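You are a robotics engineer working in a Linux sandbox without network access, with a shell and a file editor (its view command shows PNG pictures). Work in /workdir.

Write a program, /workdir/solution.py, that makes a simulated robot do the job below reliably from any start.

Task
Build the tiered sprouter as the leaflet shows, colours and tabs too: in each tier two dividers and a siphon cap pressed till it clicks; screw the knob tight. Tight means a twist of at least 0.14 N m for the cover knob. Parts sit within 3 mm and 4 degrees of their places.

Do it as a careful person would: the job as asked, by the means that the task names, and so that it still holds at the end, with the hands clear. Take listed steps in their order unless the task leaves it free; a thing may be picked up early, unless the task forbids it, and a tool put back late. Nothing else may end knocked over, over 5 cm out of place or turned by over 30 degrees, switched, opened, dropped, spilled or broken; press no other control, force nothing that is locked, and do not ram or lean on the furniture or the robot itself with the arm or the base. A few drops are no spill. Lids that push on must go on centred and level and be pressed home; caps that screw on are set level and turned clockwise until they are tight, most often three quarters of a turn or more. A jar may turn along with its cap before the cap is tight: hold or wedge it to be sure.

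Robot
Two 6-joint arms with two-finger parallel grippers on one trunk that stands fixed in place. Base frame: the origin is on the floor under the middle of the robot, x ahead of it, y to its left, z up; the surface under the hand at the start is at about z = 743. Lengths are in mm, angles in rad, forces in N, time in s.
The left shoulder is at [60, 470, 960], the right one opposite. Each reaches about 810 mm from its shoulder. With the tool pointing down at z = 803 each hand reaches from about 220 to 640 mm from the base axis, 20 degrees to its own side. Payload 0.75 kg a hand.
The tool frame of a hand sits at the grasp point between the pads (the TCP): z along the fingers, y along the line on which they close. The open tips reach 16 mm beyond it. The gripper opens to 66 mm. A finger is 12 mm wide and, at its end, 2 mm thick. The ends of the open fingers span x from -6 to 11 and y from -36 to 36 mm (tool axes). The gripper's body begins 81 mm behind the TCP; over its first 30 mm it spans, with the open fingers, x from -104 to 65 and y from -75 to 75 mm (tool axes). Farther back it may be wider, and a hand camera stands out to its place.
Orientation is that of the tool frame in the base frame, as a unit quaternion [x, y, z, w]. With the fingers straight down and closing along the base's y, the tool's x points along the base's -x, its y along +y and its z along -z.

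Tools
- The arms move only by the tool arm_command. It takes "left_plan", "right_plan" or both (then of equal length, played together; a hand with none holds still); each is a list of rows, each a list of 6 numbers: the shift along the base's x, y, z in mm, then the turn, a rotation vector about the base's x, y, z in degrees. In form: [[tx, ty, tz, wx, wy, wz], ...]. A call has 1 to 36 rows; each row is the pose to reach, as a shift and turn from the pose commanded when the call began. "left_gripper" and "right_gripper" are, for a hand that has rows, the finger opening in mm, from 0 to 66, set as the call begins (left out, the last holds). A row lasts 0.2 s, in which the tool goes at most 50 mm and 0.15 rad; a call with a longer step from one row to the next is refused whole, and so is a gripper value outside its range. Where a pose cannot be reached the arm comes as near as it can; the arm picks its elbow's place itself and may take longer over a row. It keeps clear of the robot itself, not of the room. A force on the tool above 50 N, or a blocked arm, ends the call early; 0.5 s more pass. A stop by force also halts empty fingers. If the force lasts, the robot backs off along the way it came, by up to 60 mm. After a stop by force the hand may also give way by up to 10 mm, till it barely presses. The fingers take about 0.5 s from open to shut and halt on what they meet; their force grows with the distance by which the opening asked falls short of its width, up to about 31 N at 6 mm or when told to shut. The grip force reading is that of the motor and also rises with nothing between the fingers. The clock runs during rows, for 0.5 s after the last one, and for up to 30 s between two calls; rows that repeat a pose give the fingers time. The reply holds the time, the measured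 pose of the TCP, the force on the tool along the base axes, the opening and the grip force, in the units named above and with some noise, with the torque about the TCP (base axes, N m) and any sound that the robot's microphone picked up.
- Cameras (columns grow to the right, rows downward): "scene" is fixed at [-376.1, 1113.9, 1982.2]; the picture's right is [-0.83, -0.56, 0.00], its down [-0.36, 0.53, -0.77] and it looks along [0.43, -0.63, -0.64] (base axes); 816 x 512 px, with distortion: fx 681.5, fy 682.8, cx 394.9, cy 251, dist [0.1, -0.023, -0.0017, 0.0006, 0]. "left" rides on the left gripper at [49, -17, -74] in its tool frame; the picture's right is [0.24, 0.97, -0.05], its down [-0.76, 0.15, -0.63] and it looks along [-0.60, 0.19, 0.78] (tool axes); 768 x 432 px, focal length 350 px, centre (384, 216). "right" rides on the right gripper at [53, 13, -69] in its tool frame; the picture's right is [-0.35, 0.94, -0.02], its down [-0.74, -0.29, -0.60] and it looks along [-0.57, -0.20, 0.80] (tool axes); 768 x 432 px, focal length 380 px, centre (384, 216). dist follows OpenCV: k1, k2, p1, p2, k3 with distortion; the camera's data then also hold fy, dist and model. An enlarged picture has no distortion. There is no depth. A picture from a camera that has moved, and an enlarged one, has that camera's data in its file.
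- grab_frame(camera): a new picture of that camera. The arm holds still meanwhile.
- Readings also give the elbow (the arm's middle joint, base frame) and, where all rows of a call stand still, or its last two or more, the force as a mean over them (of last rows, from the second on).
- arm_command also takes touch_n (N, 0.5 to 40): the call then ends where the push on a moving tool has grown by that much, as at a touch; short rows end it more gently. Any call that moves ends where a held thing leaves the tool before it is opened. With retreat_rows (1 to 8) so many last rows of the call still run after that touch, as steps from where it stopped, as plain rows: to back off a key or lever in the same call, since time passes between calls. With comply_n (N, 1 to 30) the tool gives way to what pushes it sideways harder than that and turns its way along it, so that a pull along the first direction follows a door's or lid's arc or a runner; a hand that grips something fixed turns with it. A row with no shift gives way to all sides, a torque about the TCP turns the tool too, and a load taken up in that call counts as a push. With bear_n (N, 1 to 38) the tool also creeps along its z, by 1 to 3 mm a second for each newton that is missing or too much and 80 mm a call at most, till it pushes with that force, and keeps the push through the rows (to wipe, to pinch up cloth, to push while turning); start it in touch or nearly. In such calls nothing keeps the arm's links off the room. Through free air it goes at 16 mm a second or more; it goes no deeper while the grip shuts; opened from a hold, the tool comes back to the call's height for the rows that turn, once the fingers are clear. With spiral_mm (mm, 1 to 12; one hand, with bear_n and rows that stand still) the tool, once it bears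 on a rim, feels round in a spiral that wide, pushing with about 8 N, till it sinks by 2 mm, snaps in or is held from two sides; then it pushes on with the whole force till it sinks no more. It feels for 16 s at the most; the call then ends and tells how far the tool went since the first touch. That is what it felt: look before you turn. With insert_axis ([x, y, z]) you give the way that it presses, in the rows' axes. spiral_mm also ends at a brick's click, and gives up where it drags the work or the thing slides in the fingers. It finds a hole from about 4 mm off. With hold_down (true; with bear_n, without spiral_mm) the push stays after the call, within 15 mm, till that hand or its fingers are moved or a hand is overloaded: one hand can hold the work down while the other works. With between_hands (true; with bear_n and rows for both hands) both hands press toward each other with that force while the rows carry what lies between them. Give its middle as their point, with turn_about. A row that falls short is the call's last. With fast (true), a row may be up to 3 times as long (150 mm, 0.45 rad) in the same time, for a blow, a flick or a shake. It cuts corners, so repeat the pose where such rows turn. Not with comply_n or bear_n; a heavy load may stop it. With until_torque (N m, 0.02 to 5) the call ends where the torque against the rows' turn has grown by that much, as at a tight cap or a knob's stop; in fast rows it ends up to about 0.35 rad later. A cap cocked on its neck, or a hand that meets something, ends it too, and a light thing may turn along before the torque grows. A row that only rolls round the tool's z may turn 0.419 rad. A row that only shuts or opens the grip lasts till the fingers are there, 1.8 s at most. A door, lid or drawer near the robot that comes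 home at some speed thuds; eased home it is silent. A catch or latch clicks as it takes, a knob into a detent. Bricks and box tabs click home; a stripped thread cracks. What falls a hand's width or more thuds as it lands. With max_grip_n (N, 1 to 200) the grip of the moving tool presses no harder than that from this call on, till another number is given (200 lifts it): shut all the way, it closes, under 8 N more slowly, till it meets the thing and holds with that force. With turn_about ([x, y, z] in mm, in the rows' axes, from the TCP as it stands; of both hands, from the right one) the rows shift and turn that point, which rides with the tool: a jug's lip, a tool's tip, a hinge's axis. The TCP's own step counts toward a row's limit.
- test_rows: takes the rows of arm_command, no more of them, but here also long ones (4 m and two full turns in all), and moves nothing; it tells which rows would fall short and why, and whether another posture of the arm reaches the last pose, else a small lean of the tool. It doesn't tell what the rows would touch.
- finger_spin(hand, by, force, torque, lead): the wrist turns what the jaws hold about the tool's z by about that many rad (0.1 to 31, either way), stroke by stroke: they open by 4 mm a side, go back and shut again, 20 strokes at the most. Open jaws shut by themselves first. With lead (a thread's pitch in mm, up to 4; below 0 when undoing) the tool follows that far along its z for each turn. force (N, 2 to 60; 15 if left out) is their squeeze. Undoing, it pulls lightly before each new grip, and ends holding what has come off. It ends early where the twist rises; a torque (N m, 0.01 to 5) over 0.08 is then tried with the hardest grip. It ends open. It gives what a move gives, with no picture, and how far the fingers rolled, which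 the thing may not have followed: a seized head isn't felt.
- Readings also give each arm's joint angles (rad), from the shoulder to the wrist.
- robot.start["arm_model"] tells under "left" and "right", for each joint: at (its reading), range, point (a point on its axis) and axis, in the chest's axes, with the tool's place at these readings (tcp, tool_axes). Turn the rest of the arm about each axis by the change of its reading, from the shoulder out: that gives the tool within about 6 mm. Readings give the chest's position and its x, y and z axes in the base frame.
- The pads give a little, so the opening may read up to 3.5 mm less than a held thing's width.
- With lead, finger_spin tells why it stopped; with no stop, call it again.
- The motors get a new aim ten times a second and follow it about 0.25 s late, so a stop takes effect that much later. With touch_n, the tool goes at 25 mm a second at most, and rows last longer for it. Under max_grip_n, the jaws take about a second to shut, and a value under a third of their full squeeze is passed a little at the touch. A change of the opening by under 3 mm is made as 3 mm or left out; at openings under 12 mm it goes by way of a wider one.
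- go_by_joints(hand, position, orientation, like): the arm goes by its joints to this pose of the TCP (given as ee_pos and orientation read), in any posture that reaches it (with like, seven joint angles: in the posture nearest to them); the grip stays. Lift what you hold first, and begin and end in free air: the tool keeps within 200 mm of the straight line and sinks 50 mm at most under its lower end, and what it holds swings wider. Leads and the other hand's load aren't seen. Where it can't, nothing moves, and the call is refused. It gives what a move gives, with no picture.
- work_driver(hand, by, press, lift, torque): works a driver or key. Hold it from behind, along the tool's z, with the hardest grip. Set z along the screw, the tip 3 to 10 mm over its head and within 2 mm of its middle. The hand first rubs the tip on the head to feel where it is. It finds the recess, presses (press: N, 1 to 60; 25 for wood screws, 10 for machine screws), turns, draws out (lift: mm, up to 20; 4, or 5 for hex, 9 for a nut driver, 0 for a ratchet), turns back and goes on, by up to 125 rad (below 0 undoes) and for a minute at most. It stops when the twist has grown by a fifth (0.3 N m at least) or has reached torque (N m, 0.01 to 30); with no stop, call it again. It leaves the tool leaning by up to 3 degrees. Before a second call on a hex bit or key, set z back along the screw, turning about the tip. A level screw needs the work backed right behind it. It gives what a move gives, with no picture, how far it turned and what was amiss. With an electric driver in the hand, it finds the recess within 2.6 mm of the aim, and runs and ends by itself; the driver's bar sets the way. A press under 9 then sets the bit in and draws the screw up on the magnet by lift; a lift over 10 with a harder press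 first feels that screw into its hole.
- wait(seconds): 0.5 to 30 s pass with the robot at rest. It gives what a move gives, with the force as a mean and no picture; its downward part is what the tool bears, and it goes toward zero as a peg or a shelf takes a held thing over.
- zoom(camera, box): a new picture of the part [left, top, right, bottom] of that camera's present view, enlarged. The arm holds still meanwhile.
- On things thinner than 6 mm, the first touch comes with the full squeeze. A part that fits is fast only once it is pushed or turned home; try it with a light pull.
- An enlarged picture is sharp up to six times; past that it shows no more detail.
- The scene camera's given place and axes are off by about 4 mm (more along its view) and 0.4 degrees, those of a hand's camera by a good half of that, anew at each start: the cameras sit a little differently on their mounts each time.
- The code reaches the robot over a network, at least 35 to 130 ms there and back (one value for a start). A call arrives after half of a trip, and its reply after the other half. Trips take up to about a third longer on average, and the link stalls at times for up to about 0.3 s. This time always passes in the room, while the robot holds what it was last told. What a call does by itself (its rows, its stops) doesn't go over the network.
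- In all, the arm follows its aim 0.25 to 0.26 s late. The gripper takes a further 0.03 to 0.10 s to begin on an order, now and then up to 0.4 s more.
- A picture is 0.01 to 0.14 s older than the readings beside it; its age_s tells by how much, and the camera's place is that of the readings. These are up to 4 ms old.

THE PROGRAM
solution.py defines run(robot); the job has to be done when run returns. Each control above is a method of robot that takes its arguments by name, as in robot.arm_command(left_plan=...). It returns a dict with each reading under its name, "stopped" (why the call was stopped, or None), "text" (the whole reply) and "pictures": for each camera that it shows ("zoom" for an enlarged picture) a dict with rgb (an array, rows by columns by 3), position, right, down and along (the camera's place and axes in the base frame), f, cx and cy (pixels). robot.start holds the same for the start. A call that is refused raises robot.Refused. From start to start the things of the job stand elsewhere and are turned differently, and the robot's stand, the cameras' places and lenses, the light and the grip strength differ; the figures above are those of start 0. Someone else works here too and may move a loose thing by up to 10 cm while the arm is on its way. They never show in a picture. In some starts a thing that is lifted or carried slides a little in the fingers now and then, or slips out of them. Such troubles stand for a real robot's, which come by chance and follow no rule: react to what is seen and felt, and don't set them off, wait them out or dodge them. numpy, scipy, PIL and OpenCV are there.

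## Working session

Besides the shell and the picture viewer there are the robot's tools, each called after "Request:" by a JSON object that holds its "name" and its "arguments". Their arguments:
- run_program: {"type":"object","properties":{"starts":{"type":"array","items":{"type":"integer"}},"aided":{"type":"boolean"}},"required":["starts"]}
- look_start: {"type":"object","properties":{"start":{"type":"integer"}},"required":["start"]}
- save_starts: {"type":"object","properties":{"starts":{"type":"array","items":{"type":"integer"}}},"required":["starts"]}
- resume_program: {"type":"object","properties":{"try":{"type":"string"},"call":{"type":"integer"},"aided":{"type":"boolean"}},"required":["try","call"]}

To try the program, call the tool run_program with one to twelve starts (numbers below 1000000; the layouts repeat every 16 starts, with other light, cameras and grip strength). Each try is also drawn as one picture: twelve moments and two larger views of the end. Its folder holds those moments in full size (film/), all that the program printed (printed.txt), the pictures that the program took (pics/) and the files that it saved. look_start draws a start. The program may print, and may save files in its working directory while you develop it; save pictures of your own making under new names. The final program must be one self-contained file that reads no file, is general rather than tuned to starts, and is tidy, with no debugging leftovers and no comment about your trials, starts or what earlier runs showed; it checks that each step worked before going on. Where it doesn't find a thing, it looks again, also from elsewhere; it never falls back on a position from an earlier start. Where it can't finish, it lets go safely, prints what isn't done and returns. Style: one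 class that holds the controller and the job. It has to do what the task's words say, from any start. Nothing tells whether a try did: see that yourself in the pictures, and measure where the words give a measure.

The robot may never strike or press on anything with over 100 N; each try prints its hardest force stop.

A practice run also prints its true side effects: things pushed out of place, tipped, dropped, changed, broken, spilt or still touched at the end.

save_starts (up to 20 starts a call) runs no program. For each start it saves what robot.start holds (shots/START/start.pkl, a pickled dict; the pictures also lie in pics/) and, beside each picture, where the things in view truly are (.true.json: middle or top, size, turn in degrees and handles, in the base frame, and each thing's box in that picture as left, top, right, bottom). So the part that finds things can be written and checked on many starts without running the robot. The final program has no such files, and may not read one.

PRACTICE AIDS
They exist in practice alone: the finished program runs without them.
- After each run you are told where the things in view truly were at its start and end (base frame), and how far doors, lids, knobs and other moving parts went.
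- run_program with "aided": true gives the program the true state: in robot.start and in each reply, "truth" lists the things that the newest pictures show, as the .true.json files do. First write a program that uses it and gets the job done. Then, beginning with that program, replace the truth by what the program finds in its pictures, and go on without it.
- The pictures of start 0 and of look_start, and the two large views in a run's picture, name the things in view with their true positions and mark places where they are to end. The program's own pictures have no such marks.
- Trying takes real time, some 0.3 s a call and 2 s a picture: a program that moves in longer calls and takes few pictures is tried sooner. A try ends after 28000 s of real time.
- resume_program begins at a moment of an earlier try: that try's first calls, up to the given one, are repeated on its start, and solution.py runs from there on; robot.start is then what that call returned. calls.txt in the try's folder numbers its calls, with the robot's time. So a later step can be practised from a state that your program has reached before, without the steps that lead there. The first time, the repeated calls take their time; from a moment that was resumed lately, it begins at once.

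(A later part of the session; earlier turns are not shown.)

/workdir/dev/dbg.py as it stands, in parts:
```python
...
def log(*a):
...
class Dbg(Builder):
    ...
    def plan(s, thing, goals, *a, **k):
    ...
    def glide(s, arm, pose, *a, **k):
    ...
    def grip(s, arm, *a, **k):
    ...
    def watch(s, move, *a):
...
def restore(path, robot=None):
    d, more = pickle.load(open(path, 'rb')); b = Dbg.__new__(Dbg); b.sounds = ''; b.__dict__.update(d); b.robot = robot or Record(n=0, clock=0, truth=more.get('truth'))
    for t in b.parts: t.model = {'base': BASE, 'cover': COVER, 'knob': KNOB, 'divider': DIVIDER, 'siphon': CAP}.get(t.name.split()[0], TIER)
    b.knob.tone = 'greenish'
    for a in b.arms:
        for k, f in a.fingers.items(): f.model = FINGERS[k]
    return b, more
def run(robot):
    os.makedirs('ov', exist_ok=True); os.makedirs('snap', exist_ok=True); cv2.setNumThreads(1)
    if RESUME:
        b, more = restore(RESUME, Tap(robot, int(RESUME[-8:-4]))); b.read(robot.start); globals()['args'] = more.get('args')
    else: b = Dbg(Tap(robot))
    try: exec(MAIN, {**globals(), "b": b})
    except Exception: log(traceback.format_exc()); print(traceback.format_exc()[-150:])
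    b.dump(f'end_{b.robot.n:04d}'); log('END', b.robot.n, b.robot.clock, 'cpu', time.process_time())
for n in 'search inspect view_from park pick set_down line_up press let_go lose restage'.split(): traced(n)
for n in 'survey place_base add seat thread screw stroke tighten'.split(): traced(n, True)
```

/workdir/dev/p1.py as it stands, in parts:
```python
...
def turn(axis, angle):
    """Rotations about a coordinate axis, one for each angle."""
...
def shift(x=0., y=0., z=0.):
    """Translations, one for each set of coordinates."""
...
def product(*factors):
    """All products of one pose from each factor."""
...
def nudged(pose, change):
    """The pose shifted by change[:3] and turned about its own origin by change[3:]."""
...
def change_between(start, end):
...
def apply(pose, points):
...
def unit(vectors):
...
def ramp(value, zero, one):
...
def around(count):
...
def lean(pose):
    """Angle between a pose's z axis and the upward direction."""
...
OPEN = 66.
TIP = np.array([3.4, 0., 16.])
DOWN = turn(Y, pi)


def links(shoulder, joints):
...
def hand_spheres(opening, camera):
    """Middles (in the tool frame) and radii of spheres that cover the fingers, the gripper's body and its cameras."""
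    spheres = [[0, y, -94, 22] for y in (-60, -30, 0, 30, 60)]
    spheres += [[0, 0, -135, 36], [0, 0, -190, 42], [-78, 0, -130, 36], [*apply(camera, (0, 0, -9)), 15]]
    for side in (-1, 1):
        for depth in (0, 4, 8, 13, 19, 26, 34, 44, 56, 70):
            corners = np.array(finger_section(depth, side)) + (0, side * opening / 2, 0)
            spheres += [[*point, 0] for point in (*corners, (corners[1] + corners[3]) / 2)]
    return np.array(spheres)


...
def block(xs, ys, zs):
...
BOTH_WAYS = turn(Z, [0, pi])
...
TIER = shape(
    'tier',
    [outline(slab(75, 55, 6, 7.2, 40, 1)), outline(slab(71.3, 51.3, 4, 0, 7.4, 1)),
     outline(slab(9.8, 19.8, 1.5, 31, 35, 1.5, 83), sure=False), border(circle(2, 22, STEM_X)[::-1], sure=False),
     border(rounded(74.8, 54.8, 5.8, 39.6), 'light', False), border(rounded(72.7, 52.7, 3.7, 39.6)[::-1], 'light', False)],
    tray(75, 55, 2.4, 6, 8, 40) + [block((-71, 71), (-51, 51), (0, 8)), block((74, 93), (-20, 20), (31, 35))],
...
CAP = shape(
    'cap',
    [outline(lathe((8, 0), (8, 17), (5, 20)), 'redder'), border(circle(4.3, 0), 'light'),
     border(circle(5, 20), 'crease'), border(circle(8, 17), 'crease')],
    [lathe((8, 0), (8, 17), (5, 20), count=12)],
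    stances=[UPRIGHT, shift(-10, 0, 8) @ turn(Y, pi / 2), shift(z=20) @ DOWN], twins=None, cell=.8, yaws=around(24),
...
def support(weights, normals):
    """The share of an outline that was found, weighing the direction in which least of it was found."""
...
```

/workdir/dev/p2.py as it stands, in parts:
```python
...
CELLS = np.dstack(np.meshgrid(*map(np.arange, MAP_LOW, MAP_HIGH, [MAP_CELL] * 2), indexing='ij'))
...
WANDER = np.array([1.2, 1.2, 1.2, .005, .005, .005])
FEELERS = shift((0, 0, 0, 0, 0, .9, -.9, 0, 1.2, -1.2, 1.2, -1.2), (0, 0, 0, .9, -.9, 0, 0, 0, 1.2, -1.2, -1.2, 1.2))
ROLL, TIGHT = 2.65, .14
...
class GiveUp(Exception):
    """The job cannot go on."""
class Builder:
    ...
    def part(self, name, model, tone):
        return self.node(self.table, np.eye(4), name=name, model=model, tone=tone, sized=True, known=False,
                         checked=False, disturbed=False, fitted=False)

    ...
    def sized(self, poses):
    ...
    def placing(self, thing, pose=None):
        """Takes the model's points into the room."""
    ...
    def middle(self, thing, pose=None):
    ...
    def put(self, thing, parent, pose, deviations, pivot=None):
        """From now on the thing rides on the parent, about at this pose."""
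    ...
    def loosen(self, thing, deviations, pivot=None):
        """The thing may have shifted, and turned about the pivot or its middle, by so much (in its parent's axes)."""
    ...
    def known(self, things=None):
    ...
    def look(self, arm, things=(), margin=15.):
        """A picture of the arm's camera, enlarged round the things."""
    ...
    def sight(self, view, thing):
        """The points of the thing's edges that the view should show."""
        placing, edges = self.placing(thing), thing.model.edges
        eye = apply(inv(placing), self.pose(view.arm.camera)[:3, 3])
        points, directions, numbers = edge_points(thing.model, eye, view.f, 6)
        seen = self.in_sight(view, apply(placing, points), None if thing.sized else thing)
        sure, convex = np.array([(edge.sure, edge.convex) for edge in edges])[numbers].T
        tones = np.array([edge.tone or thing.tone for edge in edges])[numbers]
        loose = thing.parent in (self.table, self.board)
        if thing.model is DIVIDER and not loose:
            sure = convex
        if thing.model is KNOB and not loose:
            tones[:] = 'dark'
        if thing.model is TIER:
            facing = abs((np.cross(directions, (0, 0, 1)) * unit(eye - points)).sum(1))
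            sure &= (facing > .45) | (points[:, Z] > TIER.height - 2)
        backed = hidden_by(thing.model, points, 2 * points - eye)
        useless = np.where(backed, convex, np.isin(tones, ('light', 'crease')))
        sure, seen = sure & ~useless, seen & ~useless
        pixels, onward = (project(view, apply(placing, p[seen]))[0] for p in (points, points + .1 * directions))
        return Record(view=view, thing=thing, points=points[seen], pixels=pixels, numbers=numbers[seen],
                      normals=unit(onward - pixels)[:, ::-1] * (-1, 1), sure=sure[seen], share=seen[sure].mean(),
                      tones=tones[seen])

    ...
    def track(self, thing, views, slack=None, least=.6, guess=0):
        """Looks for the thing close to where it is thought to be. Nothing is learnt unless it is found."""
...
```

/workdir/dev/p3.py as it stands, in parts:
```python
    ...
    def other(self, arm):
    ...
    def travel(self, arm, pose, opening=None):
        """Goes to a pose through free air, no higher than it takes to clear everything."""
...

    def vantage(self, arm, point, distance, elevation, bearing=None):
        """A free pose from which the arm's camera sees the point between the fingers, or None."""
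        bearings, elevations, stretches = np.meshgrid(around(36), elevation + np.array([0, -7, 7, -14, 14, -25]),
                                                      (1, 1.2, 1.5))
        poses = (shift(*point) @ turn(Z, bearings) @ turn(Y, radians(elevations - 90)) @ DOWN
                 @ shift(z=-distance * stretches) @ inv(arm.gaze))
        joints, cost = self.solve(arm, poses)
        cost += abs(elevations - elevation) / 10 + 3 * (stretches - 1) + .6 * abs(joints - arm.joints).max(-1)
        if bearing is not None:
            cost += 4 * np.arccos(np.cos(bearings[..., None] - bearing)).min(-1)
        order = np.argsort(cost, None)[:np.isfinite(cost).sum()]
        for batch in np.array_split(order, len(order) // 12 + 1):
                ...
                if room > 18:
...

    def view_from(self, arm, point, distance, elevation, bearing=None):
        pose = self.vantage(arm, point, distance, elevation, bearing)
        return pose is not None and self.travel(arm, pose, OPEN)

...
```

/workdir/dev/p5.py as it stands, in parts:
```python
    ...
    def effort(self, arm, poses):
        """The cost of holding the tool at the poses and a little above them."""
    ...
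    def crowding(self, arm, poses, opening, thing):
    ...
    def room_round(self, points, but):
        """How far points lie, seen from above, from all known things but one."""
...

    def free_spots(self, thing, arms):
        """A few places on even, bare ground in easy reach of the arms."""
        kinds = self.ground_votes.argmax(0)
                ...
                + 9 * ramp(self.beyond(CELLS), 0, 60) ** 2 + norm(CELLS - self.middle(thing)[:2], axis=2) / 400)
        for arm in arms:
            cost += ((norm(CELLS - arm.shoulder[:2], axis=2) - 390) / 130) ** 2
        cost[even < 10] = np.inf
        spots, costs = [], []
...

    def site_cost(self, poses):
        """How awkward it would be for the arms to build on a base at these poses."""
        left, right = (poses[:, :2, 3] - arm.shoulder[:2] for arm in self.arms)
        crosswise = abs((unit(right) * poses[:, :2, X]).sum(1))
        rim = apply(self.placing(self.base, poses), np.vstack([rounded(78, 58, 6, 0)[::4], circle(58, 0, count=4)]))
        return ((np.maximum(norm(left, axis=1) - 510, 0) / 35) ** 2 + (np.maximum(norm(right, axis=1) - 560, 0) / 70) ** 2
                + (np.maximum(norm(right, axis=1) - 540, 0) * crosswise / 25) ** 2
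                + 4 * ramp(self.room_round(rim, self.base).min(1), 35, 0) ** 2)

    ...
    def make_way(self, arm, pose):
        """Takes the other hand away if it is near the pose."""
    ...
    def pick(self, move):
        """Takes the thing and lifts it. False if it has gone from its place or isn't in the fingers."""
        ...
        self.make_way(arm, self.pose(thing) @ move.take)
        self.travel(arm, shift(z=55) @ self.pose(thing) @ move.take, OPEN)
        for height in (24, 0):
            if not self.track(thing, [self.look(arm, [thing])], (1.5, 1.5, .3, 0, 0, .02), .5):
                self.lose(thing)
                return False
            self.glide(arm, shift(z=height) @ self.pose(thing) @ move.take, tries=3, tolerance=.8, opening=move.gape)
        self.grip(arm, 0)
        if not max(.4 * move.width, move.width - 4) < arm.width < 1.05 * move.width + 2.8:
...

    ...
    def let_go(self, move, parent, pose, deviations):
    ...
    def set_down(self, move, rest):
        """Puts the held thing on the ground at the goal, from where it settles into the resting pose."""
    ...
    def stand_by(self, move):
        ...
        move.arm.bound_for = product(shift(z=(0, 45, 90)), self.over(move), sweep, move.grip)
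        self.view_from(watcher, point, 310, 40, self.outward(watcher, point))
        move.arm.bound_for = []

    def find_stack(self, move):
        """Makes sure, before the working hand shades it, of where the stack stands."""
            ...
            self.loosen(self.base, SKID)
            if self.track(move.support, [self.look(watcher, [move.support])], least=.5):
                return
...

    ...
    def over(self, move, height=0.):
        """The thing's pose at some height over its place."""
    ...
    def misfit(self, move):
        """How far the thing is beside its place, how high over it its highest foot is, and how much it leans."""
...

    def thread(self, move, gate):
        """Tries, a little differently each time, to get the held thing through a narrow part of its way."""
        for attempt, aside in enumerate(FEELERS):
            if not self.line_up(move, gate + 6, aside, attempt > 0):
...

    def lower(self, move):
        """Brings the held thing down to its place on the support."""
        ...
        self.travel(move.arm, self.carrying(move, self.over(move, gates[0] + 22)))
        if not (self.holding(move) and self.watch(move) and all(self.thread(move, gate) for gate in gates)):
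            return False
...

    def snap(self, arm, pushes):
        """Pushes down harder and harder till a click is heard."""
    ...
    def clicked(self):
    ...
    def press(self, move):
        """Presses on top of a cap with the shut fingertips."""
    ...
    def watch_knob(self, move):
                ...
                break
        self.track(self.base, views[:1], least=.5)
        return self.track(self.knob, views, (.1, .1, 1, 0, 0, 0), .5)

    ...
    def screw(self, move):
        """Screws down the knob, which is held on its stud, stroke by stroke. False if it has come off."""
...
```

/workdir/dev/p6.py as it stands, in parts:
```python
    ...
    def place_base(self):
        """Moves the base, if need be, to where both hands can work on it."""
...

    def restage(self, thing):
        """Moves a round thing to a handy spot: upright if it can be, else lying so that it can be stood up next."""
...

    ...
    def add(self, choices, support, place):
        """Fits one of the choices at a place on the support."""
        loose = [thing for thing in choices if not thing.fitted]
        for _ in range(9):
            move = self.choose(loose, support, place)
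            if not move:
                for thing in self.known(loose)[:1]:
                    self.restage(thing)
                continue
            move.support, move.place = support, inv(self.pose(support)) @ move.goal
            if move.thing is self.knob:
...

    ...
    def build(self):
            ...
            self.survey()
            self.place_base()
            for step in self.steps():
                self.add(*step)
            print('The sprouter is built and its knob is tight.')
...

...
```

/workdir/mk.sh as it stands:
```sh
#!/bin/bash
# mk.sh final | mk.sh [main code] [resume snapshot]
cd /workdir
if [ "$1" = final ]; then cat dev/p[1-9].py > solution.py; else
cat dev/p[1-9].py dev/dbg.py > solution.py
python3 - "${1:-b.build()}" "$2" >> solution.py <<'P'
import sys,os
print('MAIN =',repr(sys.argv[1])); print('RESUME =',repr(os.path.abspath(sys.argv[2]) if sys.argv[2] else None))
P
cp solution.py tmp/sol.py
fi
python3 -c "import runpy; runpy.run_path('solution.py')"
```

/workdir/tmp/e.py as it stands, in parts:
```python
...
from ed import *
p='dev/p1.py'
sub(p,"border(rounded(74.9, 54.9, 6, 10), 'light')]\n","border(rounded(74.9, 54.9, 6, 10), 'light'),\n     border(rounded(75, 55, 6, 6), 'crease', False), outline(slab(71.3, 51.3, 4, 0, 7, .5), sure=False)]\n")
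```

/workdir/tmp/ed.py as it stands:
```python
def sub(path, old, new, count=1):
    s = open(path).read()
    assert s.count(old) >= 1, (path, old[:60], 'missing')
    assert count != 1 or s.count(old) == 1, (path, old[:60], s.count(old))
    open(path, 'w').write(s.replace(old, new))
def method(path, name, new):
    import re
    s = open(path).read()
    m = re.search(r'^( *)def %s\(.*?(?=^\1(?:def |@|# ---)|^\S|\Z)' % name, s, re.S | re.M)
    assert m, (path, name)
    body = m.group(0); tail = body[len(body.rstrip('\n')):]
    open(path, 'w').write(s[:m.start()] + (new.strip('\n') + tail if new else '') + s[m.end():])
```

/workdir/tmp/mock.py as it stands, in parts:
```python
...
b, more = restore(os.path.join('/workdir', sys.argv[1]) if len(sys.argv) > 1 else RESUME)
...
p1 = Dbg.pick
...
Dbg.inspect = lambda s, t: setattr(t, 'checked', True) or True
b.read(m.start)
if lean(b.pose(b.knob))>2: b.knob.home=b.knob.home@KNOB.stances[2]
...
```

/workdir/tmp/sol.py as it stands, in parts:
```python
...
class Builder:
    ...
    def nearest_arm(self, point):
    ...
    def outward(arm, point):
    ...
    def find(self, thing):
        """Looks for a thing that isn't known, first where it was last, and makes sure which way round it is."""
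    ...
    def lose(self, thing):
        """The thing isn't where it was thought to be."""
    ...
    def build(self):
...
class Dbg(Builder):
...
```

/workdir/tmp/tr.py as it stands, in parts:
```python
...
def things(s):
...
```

```bash
cd /workdir && python3 - <<'E'
import sys; sys.path.insert(0,'tmp')
from ed import *
sub('dev/p2.py',"        if thing.model is TIER:\n","        if thing.model is TIER and loose:\n")
sub('dev/p5.py',"self.track(self.base, views[:1], least=.5)","self.track(self.base, views[:1], least=.4)")
sub('dev/p2.py',"checked=False, disturbed=False, fitted=False)","checked=False, disturbed=False, doubted=False, fitted=False)")
sub('dev/p5.py',"""        self.travel(arm, shift(z=55) @ self.pose(thing) @ move.take, OPEN)
        for height in (24, 0):
            if not self.track(thing, [self.look(arm, [thing])], (1.5, 1.5, .3, 0, 0, .02), .5):
                self.lose(thing)
                return False
            self.glide(arm, shift(z=height) @ self.pose(thing) @ move.take, tries=3, tolerance=.8, opening=move.gape)
""","""        self.travel(arm, shift(z=15) @ self.pose(thing) @ move.take @ shift(z=-42), OPEN)
        for height in (24, 0):
            seen = self.track(thing, [self.look(arm, [thing])], (1.5, 1.5, .3, 0, 0, .02), .55)
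            thing.doubted = bool(height) and not (seen or thing.doubted)
            if thing.doubted:
                self.lose(thing)
                return False
            self.glide(arm, shift(z=height) @ self.pose(thing) @ move.take, tries=3, tolerance=.8, opening=move.gape)
""")
sub('dev/p2.py',"FEELERS = shift((0, 0, 0, 0, 0, .9, -.9, 0, 1.2, -1.2, 1.2, -1.2), (0, 0, 0, .9, -.9, 0, 0, 0, 1.2, -1.2, -1.2, 1.2))",
"FEELERS = np.array([(0, 0), (0, 0), (0, 1), (0, -1), (1, 0), (-1, 0), (0, 0), (1.2, 1.2), (-1.2, -1.2), (1.2, -1.2),\n                    (-1.2, 1.2)])")
sub('dev/p5.py','''    def thread(self, move, gate):''','''    def thread(self, move, gate, spread):''')
sub('dev/p5.py',"enumerate(FEELERS):","enumerate(shift(*spread * FEELERS.T)):")
sub('dev/p5.py',"def lower(self, move):","def lower(self, move, spread):")
sub('dev/p5.py',"self.thread(move, gate) for","self.thread(move, gate, spread) for")
method('dev/p5.py','seat','''
    def hold_aside(self, move):
        """Takes the held thing away from over the stack."""
        arm, point = move.arm, self.middle(move.support)
        if norm((self.middle(move.thing) - point)[:2]) < 130:
            clear = move.thing.model.gates[0] + 25
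            self.glide(arm, shift(z=max(clear - self.misfit(move).height, 0)) @ self.pose(arm), .15)
            self.travel(arm, shift(*180 * unit((arm.shoulder - point)[:2])) @ self.over(move, clear) @ move.grip)

    def seat(self, move):
        """Sets the held thing into its place and lets it go. Tells whether it then sits right."""
        arm, thing = move.arm, move.thing
        self.sounds = ''
        for spread in (1.6, 3.2, 2.2) if thing in self.large else (1, 2, 1.4):
            self.hold_aside(move)
            self.find_stack(move)
            lowered = self.lower(move, spread)
            if not arm.held:
                return False
            if lowered:
                break
        else:
            self.hold_aside(move)
            raise GiveUp(f'the {thing.name} does not go in')
        if thing is self.knob:
            return self.screw(move)
        if thing.model is CAP:
            self.snap(arm, (12, 18, 24))
            self.let_go(move, move.support, self.over(move), (.5, .5, .5, .008, .008, 0))
            return self.clicked() or self.press(move) or self.press(move)
        self.let_go(move, move.support, self.pose(thing), (1, 1, 1.5, .02, .02, .01))
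        self.grip(arm, OPEN)
        if not self.watch(move, True):
            self.view_from(arm, self.middle(thing), 250, 60)
            self.loosen(thing, (2, 2, 3, .05, .05, .03))
            if not self.watch(move, True):
                return False
        if max(self.misfit(move).aside, self.misfit(move).top) > 4:
            return False
        aside = change_between(self.over(move), self.pose(thing)) * (.7, .7, 0, 0, 0, .7)
        self.put(thing, move.support, nudged(self.over(move), aside), (.7, .7, .2, .001, .001, .005))
        return True
''')
sub('dev/p5.py',"[self.look(watcher, [move.support])], least=.5):","[self.look(watcher, [move.support])]):")
sub('dev/p3.py','''    def vantage(self, arm, point, distance, elevation, bearing=None):
        """A free pose from which the arm's camera sees the point between the fingers, or None."""''','''    def vantage(self, arm, point, distance, elevation, bearing=None, details=None):
        """A free pose from which the arm's camera sees the point between the fingers, or None.

        The details are points that the other hand should not hide when it gets to where it is bound for.
        """''')
sub('dev/p3.py',"""            cost += 4 * np.arccos(np.cos(bearings[..., None] - bearing)).min(-1)
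""","""            swings = np.arccos(np.cos(bearings[..., None] - bearing)).min(-1)
            cost += 4 * swings if details is None else 2.5 * swings ** 2
        if details is not None:
            rays = unit(apply(poses, arm.camera.home[:3, 3])[..., None, :] - details)
            middles = apply(self.other(arm).bound_for[0], BULK[:, :3]) - details[:, None]
            gaps = norm(np.cross(rays[..., None, :], middles), axis=-1) - BULK[:, 3]
            cost += 5 * ramp(gaps.min(-1), 10, -5).mean(-1)
""")
sub('dev/p3.py','''    def view_from(self, arm, point, distance, elevation, bearing=None):
        pose = self.vantage(arm, point, distance, elevation, bearing)''','''    def view_from(self, arm, point, distance, elevation, bearing=None, details=None):
        pose = self.vantage(arm, point, distance, elevation, bearing, details)''')
sub('dev/p1.py',"DOWN = turn(Y, pi)\n","""DOWN = turn(Y, pi)
BULK = np.array([[0, y, -94, 22] for y in (-60, -30, 0, 30, 60)] + [[0, 0, -135, 36], [0, 0, -190, 42], [-78, 0, -130, 36]])
""")
sub('dev/p1.py',"""    spheres = [[0, y, -94, 22] for y in (-60, -30, 0, 30, 60)]
    spheres += [[0, 0, -135, 36], [0, 0, -190, 42], [-78, 0, -130, 36], [*apply(camera, (0, 0, -9)), 15]]
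""","""    spheres = [*BULK, [*apply(camera, (0, 0, -9)), 15]]
""")
sub('dev/p5.py',"""        self.view_from(watcher, point, 310, 40, self.outward(watcher, point))
""","""        corners = move.thing.model.corners
        details = apply(self.placing(move.thing, self.over(move)), block(*np.linspace(corners.min(0), corners.max(0), 3).T))
        self.view_from(watcher, point, 310, 40, self.outward(watcher, point), details)
""")
sub('dev/p6.py',"""            self.place_base()
""","""            self.place_base()
            self.gauge_base()
""")
sub('dev/p6.py',"""    def restage(self""",'''    def gauge_base(self):
        """Lets each camera see the base from two sides, so that both arms agree on its place."""
        point = self.middle(self.base)
        for arm in sorted(self.arms, key=lambda arm: norm(self.pose(arm)[:3, 3] - point)):
            self.make_way(arm, shift(*point) @ DOWN)
            for swing in (-.7, .7):
                if self.view_from(arm, point, 240, 55, self.outward(arm, point) + swing):
                    self.track(self.base, [self.look(arm, [self.base])], least=.7)

    def restage(self''')
method('dev/p6.py','choose','''
    def choose(self, found, support, place):
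        """The best way to bring one of the things to the place, or None."""
        moves = []
        for thing in found:
            if lean(self.pose(thing)) < .3:
                is_round = thing.model.twins is None
                goals = self.pose(support) @ self.sized(place) @ (turn(Z, around(24)) if is_round else thing.model.twins)
                watcher = self.other(self.nearest_arm(self.middle(thing)))
                hiding = (unit(goals[:, :2, 3] - watcher.shoulder[:2]) * goals[:, :2, Y]).sum(1) ** 2
                moves.append(self.plan(thing, goals, hiding * is_round, slant=.01 if thing is self.knob else pi))
        return min(filter(None, moves), key=lambda move: move.cost, default=None)

    def at_hand(self, choices, support):
        """The loose ones among the choices whose poses are sure; just that one, if one is already on the support."""
        loose = [thing for thing in choices if not thing.fitted]
        for thing in loose:
            if thing.disturbed or not self.known(loose):
                self.find(thing)
        return [thing for thing in loose if thing.parent is support] or list(filter(self.find, self.known(loose)))
''')
sub('dev/p6.py',"""        loose = [thing for thing in choices if not thing.fitted]
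        for _ in range(9):
            move = self.choose(loose, support, place)
            if not move:
                for thing in self.known(loose)[:1]:
                    self.restage(thing)
                continue
""","""        for _ in range(12):
            found = self.at_hand(choices, support)
            move = self.choose(found, support, place)
            if not move:
                self.restage(found)
                continue
""")
method('dev/p6.py','restage','''
    def plan_restaging(self, thing):
        """A way to move a thing to a handy spot: upright if it can be, else lying so that it can be stood up next."""
        arm, is_round = self.nearest_arm(self.middle(thing)), thing.model.twins is None
        spots, costs = self.free_spots(thing, [arm])
        spots, costs = product(spots, turn(Z, around(12))), np.repeat(costs, 12)
        leans = radians([(0, 0), (-8, 0), (8, 0), (-16, 0), (16, 0), (-90, -90), (90, 90), (-105, -90), (105, 90)])
        goals, rests = (product(spots, turn(Y, angles if is_round else 0.)) for angles in leans.T)
        for poses in (goals, rests):
            poses[:, Z, 3] += poses[:, Z, 3] - apply(self.placing(thing, poses), thing.model.corners)[..., Z].min(1)
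        room = self.room_round(apply(self.placing(thing, rests), thing.model.corners), thing).min(1)
        costs = np.repeat(costs, len(goals) // len(spots)) + 15 * (lean(goals) - lean(rests)) ** 2 + 30 * ramp(room, 20, 0)
        if is_round:
            lying = rests[lean(rests) > 1]
            raising = product(shift(*self.middle(thing, lying).T) @ turn(Z, np.arctan2(lying[:, Y, Z], lying[:, X, Z])),
                              turn(Y, radians(41)), BOTH_WAYS, DOWN @ shift(z=4) @ shift(*-TIP))
            raising = self.effort(arm, raising) + self.crowding(arm, raising, thing.model.gape, thing)
            costs[lean(rests) > 1] += 6 + raising.reshape(-1, 2).min(1)
        move = self.plan(thing, goals, costs, 50)
        if move:
            move.rest = rests[abs(goals - move.goal).sum((1, 2)).argmin()]
        return move

    def restage(self, things):
        """Moves the easiest of the things, none of which can be fitted from where it lies, to a better place."""
        move = min(filter(None, map(self.plan_restaging, things)), key=lambda move: move.cost, default=None)
        if things and not move:
            raise GiveUp(f'the {things[0].name} cannot be reached')
        if move and self.pick(move):
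            self.set_down(move, move.rest)
''')
sub('dev/dbg.py',"    b.knob.tone = 'greenish'\n","    for t in b.parts: t.doubted = getattr(t, 'doubted', False)\n")
sub('dev/dbg.py',"def run(robot):","""_print = print
def print(*a, **k):
    _print(*a, **k)
    if not k and a and str(a[0]).startswith('Stopped'): log('GIVEUP', a[0].split('. Not')[0][9:])
def run(robot):""")
sub('dev/dbg.py',"'survey place_base add seat thread screw stroke tighten'","'survey place_base add seat thread screw stroke tighten restage'")
sub('dev/dbg.py',"let_go lose restage'","let_go lose'")
E
sed -i 's/^b.read(m.start)/Builder.screw = lambda s, m: setattr(m.arm, "held", None) or True\nb.read(m.start)/' tmp/mock.py
./mk.sh && time python3 tmp/mock.py runs/034_start1/snap/place_base_0048.pkl "b.begin=b.survey=lambda:0; b.build()" 2>&1 | tail -5; python3 tmp/su.py 000
```

```text
             ~~~~~~^^^^^^^^^^^^^^^^^^^^^^^^^^^
  File "/workdir/tmp/sol.py", line 1847, in dump
    pickle.dump((d, more), open(f'snap/{name}.pkl', 'wb'))
    ~~~~~~~~~~~^^^^^^^^^^^^^^^^^^^^^^^^^^^^^^^^^^^^^^^^^^^
_pickle.PicklingError: Can't pickle <function <lambda> at 0x7effe045f600>: attribute lookup <lambda> on sol failed
000/ 0 B
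real	0m0.354s
user	0m0.507s
sys	0m0.038s
```

```bash
cd /workdir && cat > tmp/smoke.sh <<'E'
cd /workdir; python3 tmp/mock.py ${1:-tmp/smoke.pkl} "Dbg.begin=Dbg.survey=lambda s:0; b.build()" 2>&1 | tail -${2:-4}; python3 tmp/su.py 000
E
cp runs/034_start1/snap/place_base_0048.pkl tmp/smoke.pkl; chmod +x tmp/smoke.sh; time tmp/smoke.sh
```

```text
Stopped: the knob could not be fitted. Not fitted: knob.
mock ok 680
000/ 0 Bps |25 Tp:. |51 Dp:.:. |85 Dp:.:. |119 Crpsrpsp:. |174 Tp:. |201 Dp:.:. |235 Dp:.:. |269 Crpsrpsp:. |325 Tp:. |352 Dp:.:. |386 Dp:.:. |420 Crpsp:. |459 Vp:. |486 Krpsrpsrpsrpsrpsrpsrpsrpsrpsrpsrpsrps GIVEUP the knob could not be fitted
real	0m12.980s
user	0m18.262s
sys	0m0.238s
```

```bash
cd /workdir && python3 - <<'E'
import sys; sys.path.insert(0,'tmp')
from ed import *
sub('dev/p5.py','''    def free_spots(self, thing, arms):
        """A few places on even, bare ground in easy reach of the arms."""''','''    def free_spots(self, thing, bringer, taker):
        """A few places on even, bare ground in reach of one arm and in easy reach of the next."""''')
sub('dev/p5.py',"""        for arm in arms:
            cost += ((norm(CELLS - arm.shoulder[:2], axis=2) - 390) / 130) ** 2
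""","""        cost += ((norm(CELLS - taker.shoulder[:2], axis=2) - 390) / 130) ** 2
        cost += (np.maximum(norm(CELLS - bringer.shoulder[:2], axis=2) - 580, 0) / 50) ** 2
""")
sub('dev/p6.py',"""        spots, costs = self.free_spots(thing, [arm])
""","""        taker = arm
        if thing is self.knob:
            taker = min(self.arms, key=lambda one: norm(one.shoulder - self.middle(self.cover)))
        spots, costs = self.free_spots(thing, arm, taker)
""")
sub('dev/p5.py',"""        left, right = (poses[:, :2, 3] - arm.shoulder[:2] for arm in self.arms)
        crosswise = abs((unit(right) * poses[:, :2, X]).sum(1))
""","""        left, right = (norm(poses[:, :2, 3] - arm.shoulder[:2], axis=1) for arm in self.arms)
        crosswise = abs((unit(poses[:, :2, 3] - self.right.shoulder[:2]) * poses[:, :2, X]).sum(1))
""")
sub('dev/p5.py',"""        return ((np.maximum(norm(left, axis=1) - 510, 0) / 35) ** 2 + (np.maximum(norm(right, axis=1) - 560, 0) / 70) ** 2
                + (np.maximum(norm(right, axis=1) - 540, 0) * crosswise / 25) ** 2
""","""        return ((np.maximum(left - 510, 0) / 35) ** 2 + (np.maximum(right - 560, 0) / 70) ** 2
                + (np.maximum(right - 540, 0) * crosswise / 25) ** 2 + 12 * ramp(np.minimum(left, right), 530, 560) ** 2
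""")
E
./mk.sh; tmp/smoke.sh; tail -40 runs/000_mock/log.txt | grep plan; rm -rf runs/0[012]*/snap/[0-9]*.pkl
```

```text
Stopped: the knob could not be fitted. Not fitted: knob.
mock ok 680
000/ 0 Bps |25 Tp:. |51 Dp:.:. |85 Dp:.:. |119 Crpsrpsp:. |174 Tp:. |201 Dp:.:. |235 Dp:.:. |269 Crpsrpsp:. |325 Tp:. |352 Dp:.:. |386 Dp:.:. |420 Crpsp:. |459 Vp:. |486 Krpsrpsrpsrpsrpsrpsrpsrpsrpsrpsrpsrps GIVEUP the knob could not be fitted
    plan knob: left cost 6.3 tilts 8 8 w 32.2 goal [256. 108. 734.] lean 0 yaw 60 cpu 0.2
    plan knob None
    plan knob: left cost 6.3 tilts 8 8 w 32.2 goal [256. 108. 734.] lean 0 yaw 60 cpu 0.2
```

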